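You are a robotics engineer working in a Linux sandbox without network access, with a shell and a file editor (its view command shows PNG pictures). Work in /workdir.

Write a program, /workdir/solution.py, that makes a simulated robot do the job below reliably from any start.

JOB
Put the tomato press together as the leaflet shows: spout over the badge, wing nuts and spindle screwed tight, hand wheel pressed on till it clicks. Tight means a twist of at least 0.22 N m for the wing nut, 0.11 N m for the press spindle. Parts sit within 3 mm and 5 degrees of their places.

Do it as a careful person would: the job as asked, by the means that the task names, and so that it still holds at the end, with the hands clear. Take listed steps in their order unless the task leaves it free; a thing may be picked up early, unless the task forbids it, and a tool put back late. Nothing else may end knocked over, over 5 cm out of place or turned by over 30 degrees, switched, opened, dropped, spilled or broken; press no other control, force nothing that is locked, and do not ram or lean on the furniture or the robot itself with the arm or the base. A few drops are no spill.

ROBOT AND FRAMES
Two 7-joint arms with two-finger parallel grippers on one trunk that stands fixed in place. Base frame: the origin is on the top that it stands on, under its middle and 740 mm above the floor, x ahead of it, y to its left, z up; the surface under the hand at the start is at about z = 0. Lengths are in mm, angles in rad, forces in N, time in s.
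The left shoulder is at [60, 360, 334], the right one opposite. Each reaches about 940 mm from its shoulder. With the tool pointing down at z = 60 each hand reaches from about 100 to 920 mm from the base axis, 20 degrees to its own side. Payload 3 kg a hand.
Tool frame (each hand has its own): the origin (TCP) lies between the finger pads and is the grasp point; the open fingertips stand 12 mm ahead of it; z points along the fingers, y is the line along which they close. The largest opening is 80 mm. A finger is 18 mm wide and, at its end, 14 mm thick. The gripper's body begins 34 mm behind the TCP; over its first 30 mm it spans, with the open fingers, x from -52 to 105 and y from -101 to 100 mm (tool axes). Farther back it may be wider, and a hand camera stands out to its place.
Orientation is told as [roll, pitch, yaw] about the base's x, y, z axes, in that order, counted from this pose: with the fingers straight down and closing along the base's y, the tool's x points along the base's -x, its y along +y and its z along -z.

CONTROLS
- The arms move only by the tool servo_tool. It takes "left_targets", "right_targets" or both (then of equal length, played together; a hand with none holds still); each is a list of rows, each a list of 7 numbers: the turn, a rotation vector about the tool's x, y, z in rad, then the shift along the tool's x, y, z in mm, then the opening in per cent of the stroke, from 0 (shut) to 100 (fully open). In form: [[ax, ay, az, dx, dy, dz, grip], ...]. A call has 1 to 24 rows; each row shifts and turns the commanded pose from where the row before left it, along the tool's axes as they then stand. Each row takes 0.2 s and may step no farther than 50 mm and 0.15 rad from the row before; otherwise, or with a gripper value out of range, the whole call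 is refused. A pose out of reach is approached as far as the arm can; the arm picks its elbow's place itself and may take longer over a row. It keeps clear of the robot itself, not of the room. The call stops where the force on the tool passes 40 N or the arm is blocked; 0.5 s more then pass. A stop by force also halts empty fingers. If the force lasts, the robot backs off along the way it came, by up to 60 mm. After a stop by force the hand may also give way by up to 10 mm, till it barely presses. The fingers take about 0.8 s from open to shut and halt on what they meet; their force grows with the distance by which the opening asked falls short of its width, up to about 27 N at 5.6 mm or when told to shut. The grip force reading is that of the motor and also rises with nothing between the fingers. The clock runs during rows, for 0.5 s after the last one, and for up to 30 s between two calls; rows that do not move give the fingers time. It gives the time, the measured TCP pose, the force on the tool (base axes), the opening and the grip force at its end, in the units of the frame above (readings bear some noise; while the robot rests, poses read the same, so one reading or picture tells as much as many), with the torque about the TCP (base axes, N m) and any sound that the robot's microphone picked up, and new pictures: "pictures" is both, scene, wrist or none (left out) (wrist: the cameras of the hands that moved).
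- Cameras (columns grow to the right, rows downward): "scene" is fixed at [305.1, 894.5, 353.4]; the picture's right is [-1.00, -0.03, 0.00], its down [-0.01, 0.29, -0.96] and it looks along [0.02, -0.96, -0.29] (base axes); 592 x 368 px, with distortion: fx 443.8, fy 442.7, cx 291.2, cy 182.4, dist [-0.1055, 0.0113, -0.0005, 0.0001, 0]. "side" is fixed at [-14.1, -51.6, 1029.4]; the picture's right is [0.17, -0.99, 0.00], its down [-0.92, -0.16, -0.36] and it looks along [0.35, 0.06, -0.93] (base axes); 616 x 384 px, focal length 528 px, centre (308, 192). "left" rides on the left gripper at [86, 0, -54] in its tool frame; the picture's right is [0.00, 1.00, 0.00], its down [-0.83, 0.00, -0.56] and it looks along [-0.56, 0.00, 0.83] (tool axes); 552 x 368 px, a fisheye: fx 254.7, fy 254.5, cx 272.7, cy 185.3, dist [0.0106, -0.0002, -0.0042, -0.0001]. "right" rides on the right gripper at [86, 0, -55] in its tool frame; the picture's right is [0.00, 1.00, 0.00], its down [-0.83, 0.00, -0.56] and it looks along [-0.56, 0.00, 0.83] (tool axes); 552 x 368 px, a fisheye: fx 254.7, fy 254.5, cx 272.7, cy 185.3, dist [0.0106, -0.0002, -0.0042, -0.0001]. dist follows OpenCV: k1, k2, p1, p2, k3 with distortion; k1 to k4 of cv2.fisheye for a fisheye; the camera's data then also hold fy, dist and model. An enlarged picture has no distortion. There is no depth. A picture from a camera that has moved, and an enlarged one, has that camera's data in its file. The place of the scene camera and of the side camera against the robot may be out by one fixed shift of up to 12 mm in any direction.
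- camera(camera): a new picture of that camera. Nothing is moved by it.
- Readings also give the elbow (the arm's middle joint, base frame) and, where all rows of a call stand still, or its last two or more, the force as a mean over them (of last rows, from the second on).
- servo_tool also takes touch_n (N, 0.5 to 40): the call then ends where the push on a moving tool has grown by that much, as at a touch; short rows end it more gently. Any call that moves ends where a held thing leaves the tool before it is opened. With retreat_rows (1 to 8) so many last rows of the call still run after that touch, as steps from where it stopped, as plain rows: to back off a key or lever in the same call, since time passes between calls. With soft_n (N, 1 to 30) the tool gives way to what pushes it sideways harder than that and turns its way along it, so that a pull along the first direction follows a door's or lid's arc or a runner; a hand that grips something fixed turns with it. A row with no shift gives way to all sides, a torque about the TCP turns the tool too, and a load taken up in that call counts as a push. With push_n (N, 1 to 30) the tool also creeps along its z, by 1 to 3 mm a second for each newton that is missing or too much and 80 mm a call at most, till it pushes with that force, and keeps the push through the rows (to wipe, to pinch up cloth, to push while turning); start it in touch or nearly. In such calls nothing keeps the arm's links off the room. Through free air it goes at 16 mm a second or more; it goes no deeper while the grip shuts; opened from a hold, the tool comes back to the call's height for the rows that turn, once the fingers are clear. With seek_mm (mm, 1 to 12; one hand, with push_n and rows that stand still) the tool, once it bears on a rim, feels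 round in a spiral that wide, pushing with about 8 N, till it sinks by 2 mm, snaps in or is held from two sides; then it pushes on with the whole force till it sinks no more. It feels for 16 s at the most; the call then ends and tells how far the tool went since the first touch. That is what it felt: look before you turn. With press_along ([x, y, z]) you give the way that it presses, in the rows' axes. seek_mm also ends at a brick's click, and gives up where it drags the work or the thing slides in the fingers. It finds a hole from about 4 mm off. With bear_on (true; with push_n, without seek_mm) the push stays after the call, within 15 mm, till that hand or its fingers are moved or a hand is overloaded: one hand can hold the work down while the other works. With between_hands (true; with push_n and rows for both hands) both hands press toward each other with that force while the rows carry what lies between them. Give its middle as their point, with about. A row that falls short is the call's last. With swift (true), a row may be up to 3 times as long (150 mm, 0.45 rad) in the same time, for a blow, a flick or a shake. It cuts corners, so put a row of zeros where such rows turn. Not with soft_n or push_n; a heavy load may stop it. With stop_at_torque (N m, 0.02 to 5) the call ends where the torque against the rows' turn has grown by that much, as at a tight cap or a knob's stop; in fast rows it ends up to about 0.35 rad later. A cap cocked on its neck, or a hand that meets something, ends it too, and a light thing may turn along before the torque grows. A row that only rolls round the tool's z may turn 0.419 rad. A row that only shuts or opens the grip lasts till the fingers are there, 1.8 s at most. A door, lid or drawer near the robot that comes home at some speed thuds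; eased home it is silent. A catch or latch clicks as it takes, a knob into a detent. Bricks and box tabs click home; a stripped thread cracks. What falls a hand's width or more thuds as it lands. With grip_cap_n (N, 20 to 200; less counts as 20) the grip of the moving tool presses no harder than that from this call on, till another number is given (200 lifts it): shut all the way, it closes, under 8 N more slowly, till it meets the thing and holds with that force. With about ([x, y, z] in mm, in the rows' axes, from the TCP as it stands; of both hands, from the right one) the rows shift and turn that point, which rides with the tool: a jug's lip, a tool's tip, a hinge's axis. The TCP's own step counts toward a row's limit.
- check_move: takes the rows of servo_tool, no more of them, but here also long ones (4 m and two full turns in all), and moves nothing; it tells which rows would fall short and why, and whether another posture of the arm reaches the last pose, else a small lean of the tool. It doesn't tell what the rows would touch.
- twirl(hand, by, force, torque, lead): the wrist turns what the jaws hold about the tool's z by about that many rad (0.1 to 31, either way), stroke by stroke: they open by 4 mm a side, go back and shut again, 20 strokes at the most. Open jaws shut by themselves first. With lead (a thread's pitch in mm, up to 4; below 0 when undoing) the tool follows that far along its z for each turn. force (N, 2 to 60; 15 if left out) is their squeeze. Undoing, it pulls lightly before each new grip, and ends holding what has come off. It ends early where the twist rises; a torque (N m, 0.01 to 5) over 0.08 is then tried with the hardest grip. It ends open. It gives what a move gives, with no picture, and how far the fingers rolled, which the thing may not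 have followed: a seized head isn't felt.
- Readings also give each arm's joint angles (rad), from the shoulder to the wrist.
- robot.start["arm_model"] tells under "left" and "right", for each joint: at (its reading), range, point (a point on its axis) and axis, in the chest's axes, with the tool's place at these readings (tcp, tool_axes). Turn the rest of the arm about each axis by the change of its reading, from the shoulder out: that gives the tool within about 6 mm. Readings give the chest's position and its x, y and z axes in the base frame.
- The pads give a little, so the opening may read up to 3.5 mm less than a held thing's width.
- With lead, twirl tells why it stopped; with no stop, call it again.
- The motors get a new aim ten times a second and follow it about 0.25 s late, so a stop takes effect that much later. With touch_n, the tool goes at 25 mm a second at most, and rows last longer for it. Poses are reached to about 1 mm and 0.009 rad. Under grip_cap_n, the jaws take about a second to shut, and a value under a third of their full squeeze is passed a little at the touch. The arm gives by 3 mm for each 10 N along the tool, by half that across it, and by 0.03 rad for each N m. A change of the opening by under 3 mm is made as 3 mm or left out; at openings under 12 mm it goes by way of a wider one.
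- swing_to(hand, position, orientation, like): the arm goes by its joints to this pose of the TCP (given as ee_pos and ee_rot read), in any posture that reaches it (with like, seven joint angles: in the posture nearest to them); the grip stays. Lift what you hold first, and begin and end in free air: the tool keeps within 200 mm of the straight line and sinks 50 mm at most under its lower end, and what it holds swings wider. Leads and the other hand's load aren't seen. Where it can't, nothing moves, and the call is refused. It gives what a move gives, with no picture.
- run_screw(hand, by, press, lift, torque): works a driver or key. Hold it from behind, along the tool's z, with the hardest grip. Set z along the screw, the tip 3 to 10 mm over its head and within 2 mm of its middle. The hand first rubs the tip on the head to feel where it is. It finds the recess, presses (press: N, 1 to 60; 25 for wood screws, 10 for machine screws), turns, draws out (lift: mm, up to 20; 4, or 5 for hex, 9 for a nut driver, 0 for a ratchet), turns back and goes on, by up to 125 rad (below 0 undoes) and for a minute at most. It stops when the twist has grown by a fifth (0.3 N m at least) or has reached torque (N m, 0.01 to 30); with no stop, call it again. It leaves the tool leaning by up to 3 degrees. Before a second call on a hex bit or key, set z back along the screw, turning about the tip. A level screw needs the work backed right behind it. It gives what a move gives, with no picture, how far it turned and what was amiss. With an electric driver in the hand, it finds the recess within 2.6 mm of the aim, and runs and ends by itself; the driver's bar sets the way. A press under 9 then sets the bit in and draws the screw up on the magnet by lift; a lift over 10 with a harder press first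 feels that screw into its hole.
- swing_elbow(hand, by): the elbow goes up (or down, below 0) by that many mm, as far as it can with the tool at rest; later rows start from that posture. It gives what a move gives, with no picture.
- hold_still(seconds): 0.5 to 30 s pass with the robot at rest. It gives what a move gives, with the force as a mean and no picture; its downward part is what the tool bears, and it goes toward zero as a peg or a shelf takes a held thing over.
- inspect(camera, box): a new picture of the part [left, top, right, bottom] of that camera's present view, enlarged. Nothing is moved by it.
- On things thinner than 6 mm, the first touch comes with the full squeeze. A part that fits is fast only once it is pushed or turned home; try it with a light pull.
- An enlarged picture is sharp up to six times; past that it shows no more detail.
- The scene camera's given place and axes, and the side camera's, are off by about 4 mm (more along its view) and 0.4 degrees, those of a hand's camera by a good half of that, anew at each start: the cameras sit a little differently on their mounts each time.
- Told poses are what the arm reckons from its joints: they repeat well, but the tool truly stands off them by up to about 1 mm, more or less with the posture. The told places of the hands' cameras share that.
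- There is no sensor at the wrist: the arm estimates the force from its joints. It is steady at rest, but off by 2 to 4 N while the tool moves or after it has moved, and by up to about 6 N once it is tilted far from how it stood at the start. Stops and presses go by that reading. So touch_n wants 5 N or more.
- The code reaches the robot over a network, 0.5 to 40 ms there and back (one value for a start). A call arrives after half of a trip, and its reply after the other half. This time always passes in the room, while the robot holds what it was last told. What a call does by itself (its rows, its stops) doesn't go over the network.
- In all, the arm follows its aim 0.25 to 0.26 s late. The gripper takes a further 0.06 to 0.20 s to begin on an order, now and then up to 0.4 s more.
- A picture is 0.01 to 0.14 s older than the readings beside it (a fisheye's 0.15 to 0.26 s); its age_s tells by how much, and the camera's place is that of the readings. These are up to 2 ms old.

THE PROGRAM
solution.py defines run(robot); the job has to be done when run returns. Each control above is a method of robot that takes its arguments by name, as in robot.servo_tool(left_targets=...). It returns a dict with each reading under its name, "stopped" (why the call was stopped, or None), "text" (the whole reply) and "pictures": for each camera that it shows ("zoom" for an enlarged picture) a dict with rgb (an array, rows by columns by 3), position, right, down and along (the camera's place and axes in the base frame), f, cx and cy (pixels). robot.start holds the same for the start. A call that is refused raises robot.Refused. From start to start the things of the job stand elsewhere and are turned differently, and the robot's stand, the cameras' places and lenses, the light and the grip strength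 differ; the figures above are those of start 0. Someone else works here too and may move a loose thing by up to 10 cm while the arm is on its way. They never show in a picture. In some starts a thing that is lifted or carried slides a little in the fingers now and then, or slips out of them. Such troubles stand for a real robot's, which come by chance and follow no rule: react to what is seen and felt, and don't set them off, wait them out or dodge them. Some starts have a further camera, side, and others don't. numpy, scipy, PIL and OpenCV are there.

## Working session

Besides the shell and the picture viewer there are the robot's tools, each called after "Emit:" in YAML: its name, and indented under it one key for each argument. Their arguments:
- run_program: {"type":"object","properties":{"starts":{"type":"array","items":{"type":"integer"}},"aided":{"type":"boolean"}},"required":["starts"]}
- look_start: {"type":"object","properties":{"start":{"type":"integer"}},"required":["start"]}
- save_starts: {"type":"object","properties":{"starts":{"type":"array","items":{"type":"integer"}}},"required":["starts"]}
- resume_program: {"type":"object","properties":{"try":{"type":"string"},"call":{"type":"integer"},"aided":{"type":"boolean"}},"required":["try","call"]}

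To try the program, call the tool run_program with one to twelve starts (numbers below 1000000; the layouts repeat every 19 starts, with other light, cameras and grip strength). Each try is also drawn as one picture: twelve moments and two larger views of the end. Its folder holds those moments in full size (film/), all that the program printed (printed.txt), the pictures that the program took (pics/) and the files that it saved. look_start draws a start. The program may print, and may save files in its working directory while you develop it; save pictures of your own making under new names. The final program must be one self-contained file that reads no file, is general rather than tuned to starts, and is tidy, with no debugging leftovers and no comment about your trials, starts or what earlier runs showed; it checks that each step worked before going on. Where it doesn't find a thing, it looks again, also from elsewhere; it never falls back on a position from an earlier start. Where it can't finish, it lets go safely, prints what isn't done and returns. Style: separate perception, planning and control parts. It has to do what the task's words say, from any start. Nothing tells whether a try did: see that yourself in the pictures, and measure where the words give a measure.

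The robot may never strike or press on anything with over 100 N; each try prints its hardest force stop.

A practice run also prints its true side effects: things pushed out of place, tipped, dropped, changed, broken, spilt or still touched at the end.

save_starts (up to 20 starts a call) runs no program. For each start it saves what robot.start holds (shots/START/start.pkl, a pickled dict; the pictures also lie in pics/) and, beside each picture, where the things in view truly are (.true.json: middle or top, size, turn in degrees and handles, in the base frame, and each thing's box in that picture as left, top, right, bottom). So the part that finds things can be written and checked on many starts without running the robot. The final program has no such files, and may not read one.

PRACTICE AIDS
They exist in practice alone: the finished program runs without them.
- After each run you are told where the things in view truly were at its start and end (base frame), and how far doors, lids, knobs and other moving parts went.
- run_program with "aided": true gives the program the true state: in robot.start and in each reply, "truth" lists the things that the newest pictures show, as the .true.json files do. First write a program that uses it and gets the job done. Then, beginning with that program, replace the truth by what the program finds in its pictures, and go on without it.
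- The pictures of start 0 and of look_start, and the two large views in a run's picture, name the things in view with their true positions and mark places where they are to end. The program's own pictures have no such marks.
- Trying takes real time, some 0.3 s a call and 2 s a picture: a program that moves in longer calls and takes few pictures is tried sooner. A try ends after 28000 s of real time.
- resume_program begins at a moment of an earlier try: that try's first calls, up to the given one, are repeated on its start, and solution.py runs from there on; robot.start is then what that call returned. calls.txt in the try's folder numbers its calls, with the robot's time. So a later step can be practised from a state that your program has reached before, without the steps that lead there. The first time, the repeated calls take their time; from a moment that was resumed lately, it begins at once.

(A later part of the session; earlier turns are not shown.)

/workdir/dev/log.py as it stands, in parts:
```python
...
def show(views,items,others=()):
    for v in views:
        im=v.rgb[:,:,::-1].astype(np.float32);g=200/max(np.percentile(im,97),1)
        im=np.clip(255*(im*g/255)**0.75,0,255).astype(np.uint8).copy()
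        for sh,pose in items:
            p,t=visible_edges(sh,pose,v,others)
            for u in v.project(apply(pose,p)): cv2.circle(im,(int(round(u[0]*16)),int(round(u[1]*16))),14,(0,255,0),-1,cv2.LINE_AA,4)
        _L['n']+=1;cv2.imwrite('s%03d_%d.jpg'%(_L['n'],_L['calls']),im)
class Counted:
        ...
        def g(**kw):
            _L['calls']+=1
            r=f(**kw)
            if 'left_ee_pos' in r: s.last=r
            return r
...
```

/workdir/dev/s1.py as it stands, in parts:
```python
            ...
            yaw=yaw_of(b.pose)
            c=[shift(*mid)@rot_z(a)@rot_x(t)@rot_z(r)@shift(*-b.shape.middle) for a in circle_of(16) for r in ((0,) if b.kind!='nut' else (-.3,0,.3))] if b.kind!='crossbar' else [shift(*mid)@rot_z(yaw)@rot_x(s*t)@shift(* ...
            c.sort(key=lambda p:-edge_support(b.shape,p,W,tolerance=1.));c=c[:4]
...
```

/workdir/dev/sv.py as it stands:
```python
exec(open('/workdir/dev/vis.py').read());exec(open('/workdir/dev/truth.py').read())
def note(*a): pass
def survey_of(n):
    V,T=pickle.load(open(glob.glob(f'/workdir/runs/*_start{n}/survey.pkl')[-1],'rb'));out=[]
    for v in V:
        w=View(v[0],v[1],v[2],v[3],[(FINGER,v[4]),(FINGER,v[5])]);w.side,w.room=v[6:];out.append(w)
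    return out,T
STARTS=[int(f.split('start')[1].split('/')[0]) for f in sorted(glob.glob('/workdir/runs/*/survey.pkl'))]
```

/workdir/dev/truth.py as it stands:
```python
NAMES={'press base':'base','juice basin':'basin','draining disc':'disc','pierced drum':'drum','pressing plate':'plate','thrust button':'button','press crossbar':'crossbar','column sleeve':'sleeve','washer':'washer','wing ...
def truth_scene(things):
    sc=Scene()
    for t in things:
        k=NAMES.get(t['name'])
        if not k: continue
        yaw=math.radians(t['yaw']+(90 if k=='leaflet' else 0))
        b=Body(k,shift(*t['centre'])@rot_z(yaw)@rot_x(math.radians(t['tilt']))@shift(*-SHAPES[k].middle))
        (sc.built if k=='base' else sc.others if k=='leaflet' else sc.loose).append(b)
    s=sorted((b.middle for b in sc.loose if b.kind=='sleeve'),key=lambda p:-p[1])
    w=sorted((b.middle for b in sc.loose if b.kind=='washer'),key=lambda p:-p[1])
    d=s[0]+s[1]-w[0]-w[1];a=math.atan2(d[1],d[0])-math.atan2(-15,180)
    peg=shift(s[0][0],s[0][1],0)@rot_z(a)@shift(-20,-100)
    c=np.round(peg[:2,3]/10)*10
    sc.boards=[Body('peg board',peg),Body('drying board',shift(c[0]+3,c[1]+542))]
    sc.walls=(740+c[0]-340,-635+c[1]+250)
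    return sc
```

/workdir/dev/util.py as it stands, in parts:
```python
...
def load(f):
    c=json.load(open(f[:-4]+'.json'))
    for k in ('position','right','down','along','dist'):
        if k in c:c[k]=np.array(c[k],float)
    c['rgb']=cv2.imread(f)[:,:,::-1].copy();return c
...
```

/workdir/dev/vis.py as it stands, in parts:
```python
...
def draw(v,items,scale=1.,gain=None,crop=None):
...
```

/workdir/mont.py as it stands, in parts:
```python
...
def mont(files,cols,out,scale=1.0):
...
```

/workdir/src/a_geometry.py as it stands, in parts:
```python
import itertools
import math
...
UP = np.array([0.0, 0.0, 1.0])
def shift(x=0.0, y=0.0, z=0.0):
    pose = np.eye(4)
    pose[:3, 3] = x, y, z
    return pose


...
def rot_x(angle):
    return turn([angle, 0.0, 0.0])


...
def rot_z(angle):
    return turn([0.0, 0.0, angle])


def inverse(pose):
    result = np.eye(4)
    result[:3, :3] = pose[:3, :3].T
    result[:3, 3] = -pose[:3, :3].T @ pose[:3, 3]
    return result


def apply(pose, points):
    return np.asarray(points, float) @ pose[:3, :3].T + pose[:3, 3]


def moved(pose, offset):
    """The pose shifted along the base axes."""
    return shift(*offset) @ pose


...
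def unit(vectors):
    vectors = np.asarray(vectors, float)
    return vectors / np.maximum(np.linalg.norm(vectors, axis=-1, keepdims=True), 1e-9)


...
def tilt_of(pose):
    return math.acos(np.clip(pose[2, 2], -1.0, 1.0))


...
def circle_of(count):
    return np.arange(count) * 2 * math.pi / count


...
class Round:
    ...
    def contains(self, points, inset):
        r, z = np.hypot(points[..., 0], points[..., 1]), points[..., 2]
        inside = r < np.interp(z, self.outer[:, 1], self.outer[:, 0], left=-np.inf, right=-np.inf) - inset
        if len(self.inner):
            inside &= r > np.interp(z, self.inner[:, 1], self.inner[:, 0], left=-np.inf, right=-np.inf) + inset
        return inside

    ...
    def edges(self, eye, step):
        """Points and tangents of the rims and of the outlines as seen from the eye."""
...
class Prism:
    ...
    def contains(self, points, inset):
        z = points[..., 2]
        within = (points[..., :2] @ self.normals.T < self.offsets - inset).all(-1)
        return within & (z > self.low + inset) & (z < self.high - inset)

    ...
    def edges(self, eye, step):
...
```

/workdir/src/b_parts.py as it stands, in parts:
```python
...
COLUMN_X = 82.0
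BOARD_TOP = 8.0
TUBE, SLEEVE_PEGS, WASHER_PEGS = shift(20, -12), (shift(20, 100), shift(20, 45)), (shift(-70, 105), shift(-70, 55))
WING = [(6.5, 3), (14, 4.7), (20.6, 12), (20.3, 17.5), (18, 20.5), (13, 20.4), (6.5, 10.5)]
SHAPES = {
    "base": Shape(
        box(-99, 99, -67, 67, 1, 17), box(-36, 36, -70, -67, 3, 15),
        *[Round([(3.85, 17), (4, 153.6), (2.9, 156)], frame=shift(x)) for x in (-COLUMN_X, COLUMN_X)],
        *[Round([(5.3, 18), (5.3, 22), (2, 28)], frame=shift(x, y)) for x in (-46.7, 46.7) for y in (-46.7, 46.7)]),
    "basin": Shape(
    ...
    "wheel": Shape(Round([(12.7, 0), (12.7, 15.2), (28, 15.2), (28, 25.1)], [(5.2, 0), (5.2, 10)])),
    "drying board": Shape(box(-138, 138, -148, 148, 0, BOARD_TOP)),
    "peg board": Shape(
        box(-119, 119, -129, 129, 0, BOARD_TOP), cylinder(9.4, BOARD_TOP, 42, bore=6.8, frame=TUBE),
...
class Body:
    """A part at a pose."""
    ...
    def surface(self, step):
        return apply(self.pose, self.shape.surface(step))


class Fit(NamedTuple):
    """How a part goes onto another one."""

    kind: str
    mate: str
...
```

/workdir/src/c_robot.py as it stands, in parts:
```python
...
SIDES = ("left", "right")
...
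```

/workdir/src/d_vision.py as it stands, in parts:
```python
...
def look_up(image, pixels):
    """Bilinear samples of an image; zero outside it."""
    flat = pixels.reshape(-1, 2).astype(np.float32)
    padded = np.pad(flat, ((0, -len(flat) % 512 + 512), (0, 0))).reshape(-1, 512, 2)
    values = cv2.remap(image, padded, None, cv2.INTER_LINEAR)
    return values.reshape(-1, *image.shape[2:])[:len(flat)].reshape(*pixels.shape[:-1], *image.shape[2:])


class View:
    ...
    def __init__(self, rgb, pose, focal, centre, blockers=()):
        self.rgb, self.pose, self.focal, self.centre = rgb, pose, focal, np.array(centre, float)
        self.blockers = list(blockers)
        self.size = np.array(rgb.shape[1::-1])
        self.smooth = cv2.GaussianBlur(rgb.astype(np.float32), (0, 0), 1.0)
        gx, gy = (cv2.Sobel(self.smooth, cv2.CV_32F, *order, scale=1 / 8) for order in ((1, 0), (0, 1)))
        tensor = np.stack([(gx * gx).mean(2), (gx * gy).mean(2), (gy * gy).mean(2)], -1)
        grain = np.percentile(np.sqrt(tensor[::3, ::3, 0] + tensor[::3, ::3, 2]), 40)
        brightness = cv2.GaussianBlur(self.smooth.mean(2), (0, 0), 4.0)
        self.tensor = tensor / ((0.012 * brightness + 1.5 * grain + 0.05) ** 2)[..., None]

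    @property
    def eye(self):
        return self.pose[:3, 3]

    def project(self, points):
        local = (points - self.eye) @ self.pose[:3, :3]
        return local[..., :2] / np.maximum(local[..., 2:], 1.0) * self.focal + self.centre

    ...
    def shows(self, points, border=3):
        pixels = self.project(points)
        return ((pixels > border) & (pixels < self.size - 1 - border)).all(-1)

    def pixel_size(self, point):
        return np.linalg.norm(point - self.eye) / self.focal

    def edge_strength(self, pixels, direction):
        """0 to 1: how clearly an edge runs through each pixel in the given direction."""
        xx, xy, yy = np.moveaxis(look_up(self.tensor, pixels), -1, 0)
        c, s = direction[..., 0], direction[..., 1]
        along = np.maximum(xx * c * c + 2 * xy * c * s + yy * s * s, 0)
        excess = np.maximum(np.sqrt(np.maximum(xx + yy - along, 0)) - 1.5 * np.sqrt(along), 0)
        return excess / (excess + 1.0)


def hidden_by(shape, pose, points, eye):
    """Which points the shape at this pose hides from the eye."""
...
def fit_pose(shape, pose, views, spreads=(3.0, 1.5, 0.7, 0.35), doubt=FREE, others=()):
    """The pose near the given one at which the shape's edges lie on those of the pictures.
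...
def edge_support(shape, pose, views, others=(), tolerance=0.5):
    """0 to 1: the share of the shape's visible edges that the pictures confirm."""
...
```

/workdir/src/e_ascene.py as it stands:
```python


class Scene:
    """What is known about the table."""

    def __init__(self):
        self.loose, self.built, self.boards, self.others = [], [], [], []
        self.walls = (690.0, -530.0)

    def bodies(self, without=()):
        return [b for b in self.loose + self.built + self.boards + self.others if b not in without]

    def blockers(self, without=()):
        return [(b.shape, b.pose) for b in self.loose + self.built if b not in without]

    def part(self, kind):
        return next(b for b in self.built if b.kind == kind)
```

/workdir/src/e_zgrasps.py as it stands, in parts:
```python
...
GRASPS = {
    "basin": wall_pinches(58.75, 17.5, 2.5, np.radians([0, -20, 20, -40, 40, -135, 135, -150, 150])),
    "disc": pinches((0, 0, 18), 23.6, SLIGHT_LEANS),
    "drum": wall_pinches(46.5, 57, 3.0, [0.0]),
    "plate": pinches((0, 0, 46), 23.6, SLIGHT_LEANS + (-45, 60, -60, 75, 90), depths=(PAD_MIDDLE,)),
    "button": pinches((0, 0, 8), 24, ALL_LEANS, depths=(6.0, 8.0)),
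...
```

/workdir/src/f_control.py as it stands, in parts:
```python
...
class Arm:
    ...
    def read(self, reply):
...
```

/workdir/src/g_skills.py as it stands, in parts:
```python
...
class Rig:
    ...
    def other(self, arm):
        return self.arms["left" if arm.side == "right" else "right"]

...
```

```bash
cd /workdir && python3 - <<'EOF'
s=open('src/d_vision.py').read()
s=s.replace('''        self.smooth = cv2.GaussianBlur(rgb.astype(np.float32), (0, 0), 1.0)
        gx, gy = (cv2.Sobel(self.smooth,''','''        smooth = cv2.GaussianBlur(rgb.astype(np.float32), (0, 0), 1.0)
        gx, gy = (cv2.Sobel(smooth,''').replace("cv2.GaussianBlur(self.smooth.mean(2)","cv2.GaussianBlur(smooth.mean(2)")
s=s.replace('''** 2)[..., None]

    @property''','''** 2)[..., None]
        self.chroma = -np.diff(np.log(smooth + 4), axis=2)    # red against green, green against blue
        self.wood = np.zeros(2)                               # the chroma of the table in this camera

    @property''')
s=s.replace('''        xx, xy, yy = np.moveaxis(look_up(self.tensor, pixels), -1, 0)
        c, s = direction[..., 0], direction[..., 1]
        along = np.maximum(xx * c * c + 2 * xy * c * s + yy * s * s, 0)
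        excess = np.maximum(np.sqrt(np.maximum(xx + yy - along, 0)) - 1.5 * np.sqrt(along), 0)
        return excess / (excess + 1.0)
''','''        return directed_strength(look_up(self.tensor, pixels), direction[..., 0], direction[..., 1])

    def edge_maps(self, tolerance):
        """For eight directions: how much an edge of that direction, within the tolerance (in pixels),
        stands out against edges of other directions. Also gives the maps' scale."""
        block = max(1, int(tolerance / 1.5))
        width = 2 * int(round(tolerance)) + 1
        disc = cv2.getStructuringElement(cv2.MORPH_ELLIPSE, (width, width))
        maps = []
        for angle in circle_of(8) / 2:
            strength = directed_strength(self.tensor, math.cos(angle), math.sin(angle)) ** 2
            maps.append(cv2.GaussianBlur(cv2.dilate(strength, disc)[::block, ::block], (0, 0), 0.6 * tolerance / block))
        return np.array(maps) - 0.8 * np.mean(maps, axis=0), 1 / block

    def tint(self, name, points):
        """0 to 1: how clearly the picture has the named colour where the points show."""
        red, yellow = np.moveaxis(look_up(self.chroma, self.project(points)) - self.wood, -1, 0)
        excess = {"red": red - 0.12, "brass": yellow - 0.13 - np.abs(red + 0.03), "grey": np.minimum(-0.1 - red, -yellow)}
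        return np.clip(excess[name] / 0.1, 0, 1)


def directed_strength(tensor, c, s):
    xx, xy, yy = np.moveaxis(tensor, -1, 0)
    along = np.maximum(xx * c * c + 2 * xy * c * s + yy * s * s, 0)
    excess = np.maximum(np.sqrt(np.maximum(xx + yy - along, 0)) - 1.5 * np.sqrt(along), 0)
    return excess / (excess + 1.0)
''')
open('src/d_vision.py','w').write(s)
EOF
cat > src/e_bsearch.py <<'EOF'


# ======================================================================================
# Perception II: finding things on the table
# ======================================================================================

class Look(NamedTuple):
    """How a kind of thing appears: its colour, and how it may lie (tilts about its x axis, in degrees)."""

    tint: str
    tilts: tuple = (0,)
    round: bool = True


LOOKS = {
    "drying board": Look("grey", round=False),
    "peg board": Look("grey", round=False),
    "leaflet": Look("grey", round=False),
    "base": Look("red", round=False),
    "crossbar": Look("red", (0, 22, 90), round=False),
    "basin": Look("grey", round=False),
    "drum": Look("grey", (0, 90)),
    "plate": Look("red", (0, 122)),
    "disc": Look("grey", (0, 155)),
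    "wheel": Look("grey", (0, 22, 43, 180)),
    "sleeve": Look("grey", (0, 90)),
    "washer": Look("grey"),
    "spindle": Look("grey", (90, 78)),
    "button": Look("brass", (0, 30, 90, 180)),
    "nut": Look("brass", (0, 85, 125, 180), round=False),
}
TABLE_AREA = np.array([[90.0, -620.0], [680.0, 660.0]])


def grid_over(area, step):
    axes = [np.arange(low, high, step) for low, high in zip(*area)]
    return np.stack(np.meshgrid(*axes, [0.0], indexing="ij"), -1).reshape(-1, 3)


def wood_chroma(views):
    """The colour of the table top, which fills most of these pictures."""
    ground = grid_over([(100, -480), (520, 560)], 10.0)
    chroma = np.concatenate([look_up(view.chroma, view.project(ground[view.shows(ground)])) for view in views])
    return np.median(chroma[chroma[:, 0] > np.percentile(chroma[:, 0], 45)], axis=0)


def facing_points(shape, pose, view, others=()):
    """Points of the shape's surface that the view shows, apart from those on its outline."""
    points = apply(pose, shape.surface(float(np.round(shape.reach / 7, 1))))
    points = points[view.shows(points)]
    points = points[hidden_by(shape, pose, points + 30 * unit(points - view.eye), view.eye)]
    for blocker in [*view.blockers, *others]:
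        points = points[~hidden_by(*blocker, points, view.eye)]
    return points


def likeness(body, views, others=()):
    """0 to 1: how well the pictures show this body, by its edges and its colour."""
    tints = [view.tint(LOOKS[body.kind].tint, facing_points(body.shape, body.pose, view, others)) for view in views]
    share = np.concatenate(tints + [[0.0]]).mean()
    return edge_support(body.shape, body.pose, views, others) * min(1.0, 0.2 + share / 0.8)


def attitudes(kind):
    """Poses in which a thing may lie on the ground, with its middle over the origin."""
    shape, look, poses = SHAPES[kind], LOOKS[kind], []
    for tilt in np.radians(look.tilts):
        yaws = [0.0] if look.round and abs(math.sin(tilt)) < 0.01 else circle_of(32)
        for yaw in yaws:
            pose = rot_z(yaw) @ rot_x(tilt) @ shift(*-shape.middle)
            poses.append(moved(pose, -apply(pose, shape.surface(6.0))[:, 2].min() * UP))
    return poses


def likely_places(kind, views, places):
    """Those of the places around which the pictures have the colour of this kind of thing."""
    shape, look = SHAPES[kind], LOOKS[kind]
    size = np.sort(shape.high - shape.low)
    around = [(0, 0, 0)] + [(math.cos(a), math.sin(a), 0) for a in circle_of(6)]
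    points = places[:, None] + 0.25 * size[1] * np.array(around) + min(size[0] / 2, 12.0) * UP
    total, count = np.zeros(len(places)), np.zeros(len(places))
    for view in views:
        shown = view.shows(points[:, 0], 8)
        total[shown] += view.tint(look.tint, points[shown]).mean(1)
        count[shown] += 1
    return places[(count > 1) & (total > 0.25 * count)]


def template_scores(shape, pose, places, view, maps, scale):
    """How well the edges of the shape, shifted to each place, meet the picture's: (sums, counts)."""
    middle = places.mean(0)
    points, tangents = shape.edges(apply(inverse(moved(pose, middle)), view.eye), shape.reach / 6)
    points, tangents = apply(pose, points), tangents @ pose[:3, :3].T
    seen = ~hidden_by(shape, pose, points, view.eye - middle)
    points, tangents = points[seen], tangents[seen]
    direction = view.project(middle + points + 0.2 * tangents) - view.project(middle + points)
    layers = np.round(np.arctan2(direction[:, 1], direction[:, 0]) / (math.pi / 8)).astype(int) % 8
    axes = view.pose[:3, :3]
    x, y, z = ((places - view.eye) @ axes).T.astype(np.float32)[..., None] + (points @ axes).T.astype(np.float32)[:, None]
    z = np.float32(view.focal * scale) / np.maximum(z, 1)
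    columns, rows = ((v * z + np.float32(c * scale + 0.5)).astype(np.int32) for v, c in zip((x, y), view.centre))
    inside = (columns > 0) & (rows > 0) & (columns < maps.shape[2]) & (rows < maps.shape[1])
    values = maps.take((layers * maps.shape[1] + rows) * maps.shape[2] + columns, mode="clip")
    return (values * inside).sum(1), inside.sum(1) + 0.1 * len(points)


def rough_poses(kind, views, ground, area):
    """Poses at which the pictures may show this kind of thing, the likeliest first."""
    shape = SHAPES[kind]
    tolerance = float(np.clip(shape.reach / 11, 1.5, 12.0))
    places = grid_over(area, 1.4 * tolerance)
    places[:, 2] = ground(places)
    places = likely_places(kind, views, places)
    tiles = np.unique(places[:, :2] // max(90.0, shape.reach), axis=0, return_inverse=True)[1].ravel()
    poses, maps, found = attitudes(kind), {}, []
    for tile in (places[tiles == k] for k in np.unique(tiles)):
        seeing = [view for view in views if view.shows(tile, -0.6 * shape.reach).any()]
        for view in set(seeing) - set(maps):
            maps[view] = view.edge_maps(tolerance / view.pixel_size(tile[0]))
        for pose in poses:
            sums, counts = np.sum([template_scores(shape, pose, tile, view, *maps[view]) for view in seeing], axis=0)
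            found += [(sums[k] / counts[k], moved(pose, tile[k])) for k in peaks_of(sums / counts, tile, shape.reach)]
    return [pose for _, pose in sorted(found, key=lambda item: -item[0])], tolerance


def peaks_of(scores, places, apart):
    first = np.argmax(scores)
    far = np.flatnonzero(np.linalg.norm(places - places[first], axis=1) > apart)
    return [first, far[np.argmax(scores[far])]] if len(far) else [first]


def overlap(body, other):
    """Whether the middle or a good share of one body lies within the other's bounds."""
    local = apply(inverse(other.pose), body.surface(6.0))
    if body.kind == other.kind:
        return np.linalg.norm(body.middle - other.middle) < np.sort(body.shape.high - body.shape.low)[:2].mean() * 0.7
    return other.shape.contains(local, 1.0).mean() > 0.15
EOF
cat > dev/s3.py <<'EOF'
exec(open('/workdir/dev/sv.py').read())
POSES=pickle.load(open('dev/poses.pkl','rb'))
def prep(n):
    V,T=survey_of(n)
    for side in SIDES:
        w=wood_chroma([v for v in V if v.side==side and not v.room])
        for v in V:
            if v.side==side: v.wood=w
    return V,[Body(*p) for p in POSES[n][0]]
def dist(b,p):
    c=Body(b.kind,p);ang=np.degrees(math.acos(np.clip(p[:3,2]@b.pose[:3,2],-1,1)))
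    if not LOOKS[b.kind].round: ang=max(ang,np.degrees(math.acos(min(1,abs(p[:3,0]@b.pose[:3,0])))))
    return np.linalg.norm(c.middle-b.middle),ang
if __name__=='__main__':
  for n in STARTS[:int(sys.argv[1])]:
    V,B=prep(n);boards=[b for b in B if 'board' in b.kind];out=[]
    def ground(P): return np.max([8.*(np.abs(apply(inverse(b.pose),P)[:,:2])<b.shape.high[:2]).all(1) for b in boards],0)
    for kind in sys.argv[2:] or LOOKS:
        t=time.time();R,tol=rough_poses(kind,[v for v in V if kind=='leaflet' or not v.room],ground if SHAPES[kind].reach<120 else lambda P:0,TABLE_AREA)
        r=[next((i for i,p in enumerate(R) if dist(b,p)[0]<max(3*tol,9) and dist(b,p)[1]<25),-1) for b in B if b.kind==kind]
        out.append('%s%s %.0fs'%(kind[:4],r,time.time()-t))
    print(n,' '.join(out),flush=True)
EOF
python3 dev/s3.py 3
```

```text
21 dryi[0] 5s peg [0] 25s leaf[0] 7s base[0] 30s cros[8] 21s basi[3] 19s drum[3] 17s plat[0] 6s disc[28] 41s whee[0] 27s slee[5, 20] 8s wash[-1, 0] 1s spin[6] 26s butt[0] 7s nut[1, 0] 22s
23 dryi[0] 5s peg [0] 27s leaf[0] 7s base[1] 29s cros[2] 18s basi[9] 17s drum[0] 18s plat[0] 8s disc[11] 41s whee[0] 29s slee[11, 3] 8s wash[1, 0] 1s spin[0] 27s butt[55] 11s nut[2, 0] 34s
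Still running in the background as job /tmp/bash_jobs.1000/4832fc980fc0 (pid 3187).
```

```bash
cd /workdir && kill -- -$(cat /tmp/bash_jobs.1000/4832fc980fc0/pid); python3 - <<'EOF'
s=open('src/d_vision.py').read()
a=s.index('    def edge_maps(');b=s.index('    def tint(')
s=s[:a]+'''    @functools.cached_property
    def layers(self):
        """The strength of edges in eight directions."""
        return [(255 * directed_strength(self.tensor, math.cos(a), math.sin(a)) ** 2).astype(np.uint8)
                for a in circle_of(8) / 2]

    def edge_maps(self, tolerance):
        """For each direction: how much an edge within the tolerance (in pixels) stands out against
        edges of other directions. Also gives the scale of the maps."""
        block, width = max(1, int(tolerance / 1.5)), 2 * int(round(0.8 * tolerance)) + 1
        grown = [cv2.dilate(layer, np.ones((width, width), np.uint8))[::block, ::block] for layer in self.layers]
        maps = np.array([cv2.GaussianBlur(g.astype(np.float32), (0, 0), 0.6 * tolerance / block) for g in grown])
        return (maps - 0.8 * maps.mean(0)) / 255, 1 / block

'''+s[b:]
open('src/d_vision.py','w').write(s)
s=open('src/a_geometry.py').read().replace("import itertools","import functools\nimport itertools");open('src/a_geometry.py','w').write(s)
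s=open('src/e_bsearch.py').read()
a=s.index('def attitudes(')
s=s[:a]+'''def lying_poses(kind, tilt):
    """The poses in which a thing lies on the ground with this tilt, its middle over the origin."""
    shape = SHAPES[kind]
    pose = rot_x(math.radians(tilt)) @ shift(*-shape.middle)
    pose = moved(pose, -apply(pose, shape.surface(6.0))[:, 2].min() * UP)
    return [pose] if LOOKS[kind].round and tilt % 180 == 0 else [rot_z(yaw) @ pose for yaw in circle_of(32)]


def likely_places(kind, views, places):
    """Those of the places around which the pictures have the colour of this kind of thing."""
    size = np.sort(SHAPES[kind].high - SHAPES[kind].low)
    around = [(0, 0, 0)] + [(math.cos(a), math.sin(a), 0) for a in circle_of(6)]
    points = places[:, None] + (0.3 if size[1] > 80 else 0.2) * size[1] * np.array(around) + min(size[0] / 2, 12) * UP
    total, count = np.zeros(len(places)), np.zeros(len(places))
    for view in views:
        shown = view.shows(points[:, 0], 8)
        total[shown] += view.tint(LOOKS[kind].tint, points[shown]).mean(1)
        count[shown] += 1
    return places[(count > 1) & (total > (0.3 if size[1] < 80 else 0.45) * count)]


@functools.lru_cache(maxsize=None)
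def outline_from(kind, direction, distance):
    """A few points, and their tangents, of the edges that are seen from a place in the thing's frame."""
    shape = SHAPES[kind]
    eye = shape.middle + distance * unit(direction)
    points, tangents = shape.edges(eye, shape.reach / 6)
    seen = np.flatnonzero(~hidden_by(shape, np.eye(4), points, eye))
    seen = seen[::len(seen) // 90 + 1]
    return points[seen], tangents[seen]


def outline_scores(kind, pose, places, view, maps, scale):
    """How well a thing's edges, shifted to each place, meet those of the picture: (sums, counts)."""
    middle = places.mean(0)
    sight = apply(inverse(pose), view.eye - middle) - SHAPES[kind].middle
    points, tangents = outline_from(kind, tuple(np.round(4 * unit(sight))), 450.0)
    points, tangents = apply(pose, points), tangents @ pose[:3, :3].T
    direction = view.project(middle + points + 0.2 * tangents) - view.project(middle + points)
    layers = np.round(np.arctan2(direction[:, 1], direction[:, 0]) / (math.pi / 8)).astype(np.int32) % 8
    offsets, points = ((p @ view.pose[:3, :3]).T.astype(np.float32) for p in (places - view.eye, points))
    x, y, z = offsets[:, :, None] + points[:, None]
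    zoom = np.float32(view.focal * scale) / np.maximum(z, 1)
    columns, rows = ((v * zoom + np.float32(c * scale + 0.5)).astype(np.int32) for v, c in zip((x, y), view.centre))
    inside = (columns > 0) & (rows > 0) & (columns < maps.shape[2]) & (rows < maps.shape[1])
    values = maps.take((layers * maps.shape[1] + rows) * maps.shape[2] + columns, mode="clip")
    return (values * inside).sum(1), inside.sum(1) + 0.15 * len(layers)


def peaks_of(scores, places, apart):
    first = np.argmax(scores)
    far = np.flatnonzero(np.linalg.norm(places - places[first], axis=1) > apart)
    return [first, far[np.argmax(scores[far])]] if len(far) else [first]


class Search:
    """Looks for one kind of thing in a set of pictures."""

    def __init__(self, kind, views, scene, area):
        self.kind, self.shape, self.views, self.scene, self.area = kind, SHAPES[kind], views, scene, area
        self.tolerance = float(np.clip(self.shape.reach / 11, 1.5, 12.0))
        self.maps = {}

    @functools.cached_property
    def tiles(self):
        """The places that are worth trying, in groups that are seen from much the same direction."""
        places = self.scene.on_ground(grid_over(self.area, 1.4 * self.tolerance), self.shape)
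        places = likely_places(self.kind, self.views, places)
        tiles = np.unique(places[:, :2] // max(120.0, 2 * self.shape.reach), axis=0, return_inverse=True)[1].ravel()
        return [places[tiles == k] for k in np.unique(tiles)]

    def rough_poses(self, tilt, count):
        """The likeliest poses with this tilt."""
        found = []
        for tile in self.tiles:
            seeing = [view for view in self.views if view.shows(tile).mean() > 0.05]
            for view in set(seeing) - set(self.maps):
                self.maps[view] = view.edge_maps(self.tolerance / view.pixel_size(tile[0]))
            for pose in lying_poses(self.kind, tilt) if seeing else ():
                sums, counts = sum(np.array(outline_scores(self.kind, pose, tile, v, *self.maps[v])) for v in seeing)
                found += [(sums[k] / counts[k], moved(pose, tile[k])) for k in peaks_of(sums / counts, tile, self.shape.reach)]
        kept = []
        for _, pose in sorted(found, key=lambda item: -item[0]):
            near = [p for p in kept if np.linalg.norm(apply(p - pose, self.shape.middle)) < self.shape.reach]
            if len(near) < 2 and all(np.abs(p - pose)[:3, :3].max() > 0.6 for p in near):
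                kept.append(pose)
                if len(kept) == count:
                    break
        return kept

    def refined(self, pose):
        """The body that best fits the pictures near this pose, and its likeness."""
        middle = apply(pose, self.shape.middle)
        views = [view for view in self.views if view.shows(middle, -self.shape.reach / 3)]
        others = [b for b in self.scene.blockers() if np.linalg.norm(apply(b[1], b[0].middle) - middle) < 200]
        steady = self.kind not in GRASPS
        doubt = (1e-4, 1e-4, 0.2, 20, 20, 1.0) if steady else (0.25, 0.25, 0.3, 6, 6, 3)
        spreads = [s for s in (8.0, 4.0, 2.0) if s < 1.4 * self.tolerance] + [1.0, 0.6]
        body = Body(self.kind, fit_pose(self.shape, pose, views, spreads, doubt, others))
        return likeness(body, views, others), body

    def best(self, count, hints=()):
        """Up to so many bodies. The hints are tried first, and then the thing's ways of lying."""
        tried = [self.refined(pose) for pose in hints]
        for tilt in LOOKS[self.kind].tilts:
            sure = [body for score, body in self.distinct(tried) if score > SURE]
            if len(sure) >= count and (self.shape.reach > 40 or tilt == LOOKS[self.kind].tilts[0]):
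                break
            tried += [self.refined(pose) for pose in self.rough_poses(tilt, 2 * count + 1)]
        note(self.kind, [(round(score, 2), body.middle.round(), round(math.degrees(tilt_of(body.pose)))) for score, body in self.distinct(tried)[:count + 1]])
        return [body for score, body in self.distinct(tried)[:count] if score > PLAUSIBLE]

    def distinct(self, tried):
        kept = []
        for score, body in sorted(tried, key=lambda item: -item[0]):
            if not any(overlap(body, other) for other in self.scene.loose + self.scene.built + [b for _, b in kept]):
                kept.append((score, body))
        return kept


def overlap(body, other):
    """Whether two bodies claim the same place."""
    apart = np.linalg.norm(body.middle - other.middle)
    if body.kind == other.kind:
        return apart < 0.8 * np.sort(body.shape.high - body.shape.low)[1]
    return apart < body.shape.reach + other.shape.reach and \\
        other.shape.contains(apply(inverse(other.pose), body.surface(6.0)), 1.0).mean() > 0.15
'''
s=s.replace("TABLE_AREA =","SURE, PLAUSIBLE = 0.56, 0.36    # likenesses\nTABLE_AREA =")
open('src/e_bsearch.py','w').write(s)
s=open('src/e_ascene.py').read()
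s+='''
    def on_ground(self, places, shape):
        """Those of the places at which a thing of this shape could lie, each at the height of the ground."""
        keep = (places[:, 0] < self.walls[0]) & (places[:, 1] > self.walls[1])
        for body in self.others:
            keep &= ~body.covers(places)
        for body in self.boards + self.built[:1] if shape.reach < 120 else ():
            places[body.covers(places), 2] = BASE_TOP if body.kind == "base" else BOARD_TOP
        return places[keep]
'''
open('src/e_ascene.py','w').write(s)
s=open('src/b_parts.py').read()
s=s.replace("BOARD_TOP = 8.0\n","BOARD_TOP, BASE_TOP = 8.0, 18.0\n")
s=s.replace('''        return apply(self.pose, self.shape.surface(step))
''','''        return apply(self.pose, self.shape.surface(step))

    def covers(self, points):
        """Which points lie over or under the body, if it stands upright."""
        local = apply(inverse(self.pose), points)[..., :2]
        return ((local > self.shape.low[:2]) & (local < self.shape.high[:2])).all(-1)
''')
open('src/b_parts.py','w').write(s)
s=open('dev/s3.py').read().split("if __name__")[0]+'''def note(*a): NOTES.append(a)
if __name__=='__main__':
  for n in map(int,sys.argv[1:]):
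    V,B=prep(n);out=[];sc=Scene();sc.walls=POSES[n][1];T=time.time()
    for kind in LOOKS:
        t=time.time();NOTES=[];true=[b for b in B if b.kind==kind];hints=[]
        if kind=='sleeve': hints=[sc.boards[1].pose@p@shift(z=8) for p in SLEEVE_PEGS]
        if kind=='washer': hints=[sc.boards[1].pose@p@shift(z=16) for p in WASHER_PEGS]
        R=Search(kind,[v for v in V if kind=='leaflet' or not v.room],sc,TABLE_AREA).best(len(true),hints)
        (sc.boards if 'board' in kind else sc.others if kind=='leaflet' else sc.built if kind=='base' else sc.loose).extend(R)
        e=[min([dist(b,r.pose) for r in R]+[(999,0)]) for b in true]
        out.append('%s %s%s%s'%(kind[:4],'/'.join('%d'%(100*x[0]) for x in NOTES[-1][1]),''.join(' !(%.0f,%.0f)'%x for x in e if x[0]>3 or x[1]>8),' %.0fs'%(time.time()-t) if time.time()-t>4 else ''))
    print(n,'%.0fs'%(time.time()-T),' | '.join(out),flush=True)
'''
open('dev/s3.py','w').write(s)
EOF
export OMP_NUM_THREADS=1 OPENBLAS_NUM_THREADS=1; (timeout 500 python3 dev/s3.py 21 23 25 > /tmp/o1 2>&1 & timeout 500 python3 dev/s3.py 32 33 35 >/tmp/o2 2>&1; wait); cat /tmp/o1 /tmp/o2
```

```text
21 40s dryi 69/47 | peg  64/12 | leaf 69/18 !(4,0) | base 73/12 | cros 71/12 | basi 63/24 !(23,24) | drum 67/30 | plat 77/13 | disc 82/39 !(19,178) 5s | whee 62/33 9s | slee 63/61 | wash 73/69 !(1,17) | spin 56/26 7s | butt 76/30 | nut 61/57 6s
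23 35s dryi 75/47 | peg  65/40 | leaf 68/32 !(4,0) | base 72 | cros 76/14 | basi 67/33 !(23,39) | drum 75/46 | plat 82/15 | disc 63/28 !(2,9) | whee 71/48 8s | slee 71/65 | wash 72/71 !(0,13) !(0,11) | spin 61/30 7s | butt 56/31 4s | nut 65/65/20 6s
25 31s dryi 75/51 | peg  66/14 | leaf 64/20 !(5,1) | base 73/11 | cros 77/11 | basi 69/32 !(22,46) | drum 75/33 | plat 78/18 | disc 61/42 !(3,8) | whee 74/53 8s | slee 72/69 | wash 77/77 !(0,11) !(0,17) | spin 69/22 7s | butt 69/59 | nut 65/62/43 4s
32 42s dryi 66/39 | peg  57/47 !(399,89) | leaf 71/17 | base 72/11 | cros 57/12 !(13,48) | basi 68/37 !(14,73) | drum 75/33 | plat 81/15 | disc 65/30 | whee 68/53 !(6,12) 9s | slee 71/69/39 | wash 64/64/39 !(10,7) !(10,6) | spin 61/34 8s | butt 78/36 !(1,11) 4s | nut 68/67/24 7s
33 32s dryi 72/46 | peg  64/23 | leaf 70/17 | base 73/15 | cros 77/12 | basi 66/33 !(19,80) | drum 73/46 | plat 80/22 | disc 61/31 !(3,9) | whee 75/41 8s | slee 70/68 | wash 74/73 !(1,12) !(0,12) | spin 65/28 7s | butt 75/37 !(1,13) | nut 59/56/13 5s
35 33s dryi 70/50 | peg  59/14 | leaf 69/21 !(5,0) | base 74/14 | cros 66/26 !(10,130) | basi 70/32 | drum 77/44 | plat 81/15 | disc 56/28 | whee 73/41 8s | slee 65/62 | wash 71/70 !(0,13) !(0,13) | spin 51/26 7s | butt 65/21 | nut 61/57/27 5s
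```

```bash
cd /workdir && python3 - <<'EOF'
exec(open('/workdir/dev/s3.py').read().split("if __name__")[0])
ims=[];NOTES=[]
for n,kinds in ((32,('peg board','crossbar')),(35,('crossbar',))):
    V,B=prep(n)
    for k in kinds:
        b=[b for b in B if b.kind==k][0];print(b.middle,np.degrees(tilt_of(b.pose)))
        W=sorted([v for v in V if not v.room],key=lambda v:np.abs(v.project(b.middle)-276).max())[:2]
        ims+=[draw(v,[(b.shape,b.pose)],1.3,crop=25) for v in W]
mont.mont(ims,3,'v/a.png')
EOF
```

```text
[ 286.82  -249.658   19.505] 0.00043736383166768765
[ 418.87  -211.554   13.238] 26.34228207785578
[ 468.842 -297.711   19.382] 20.223903267747115
```

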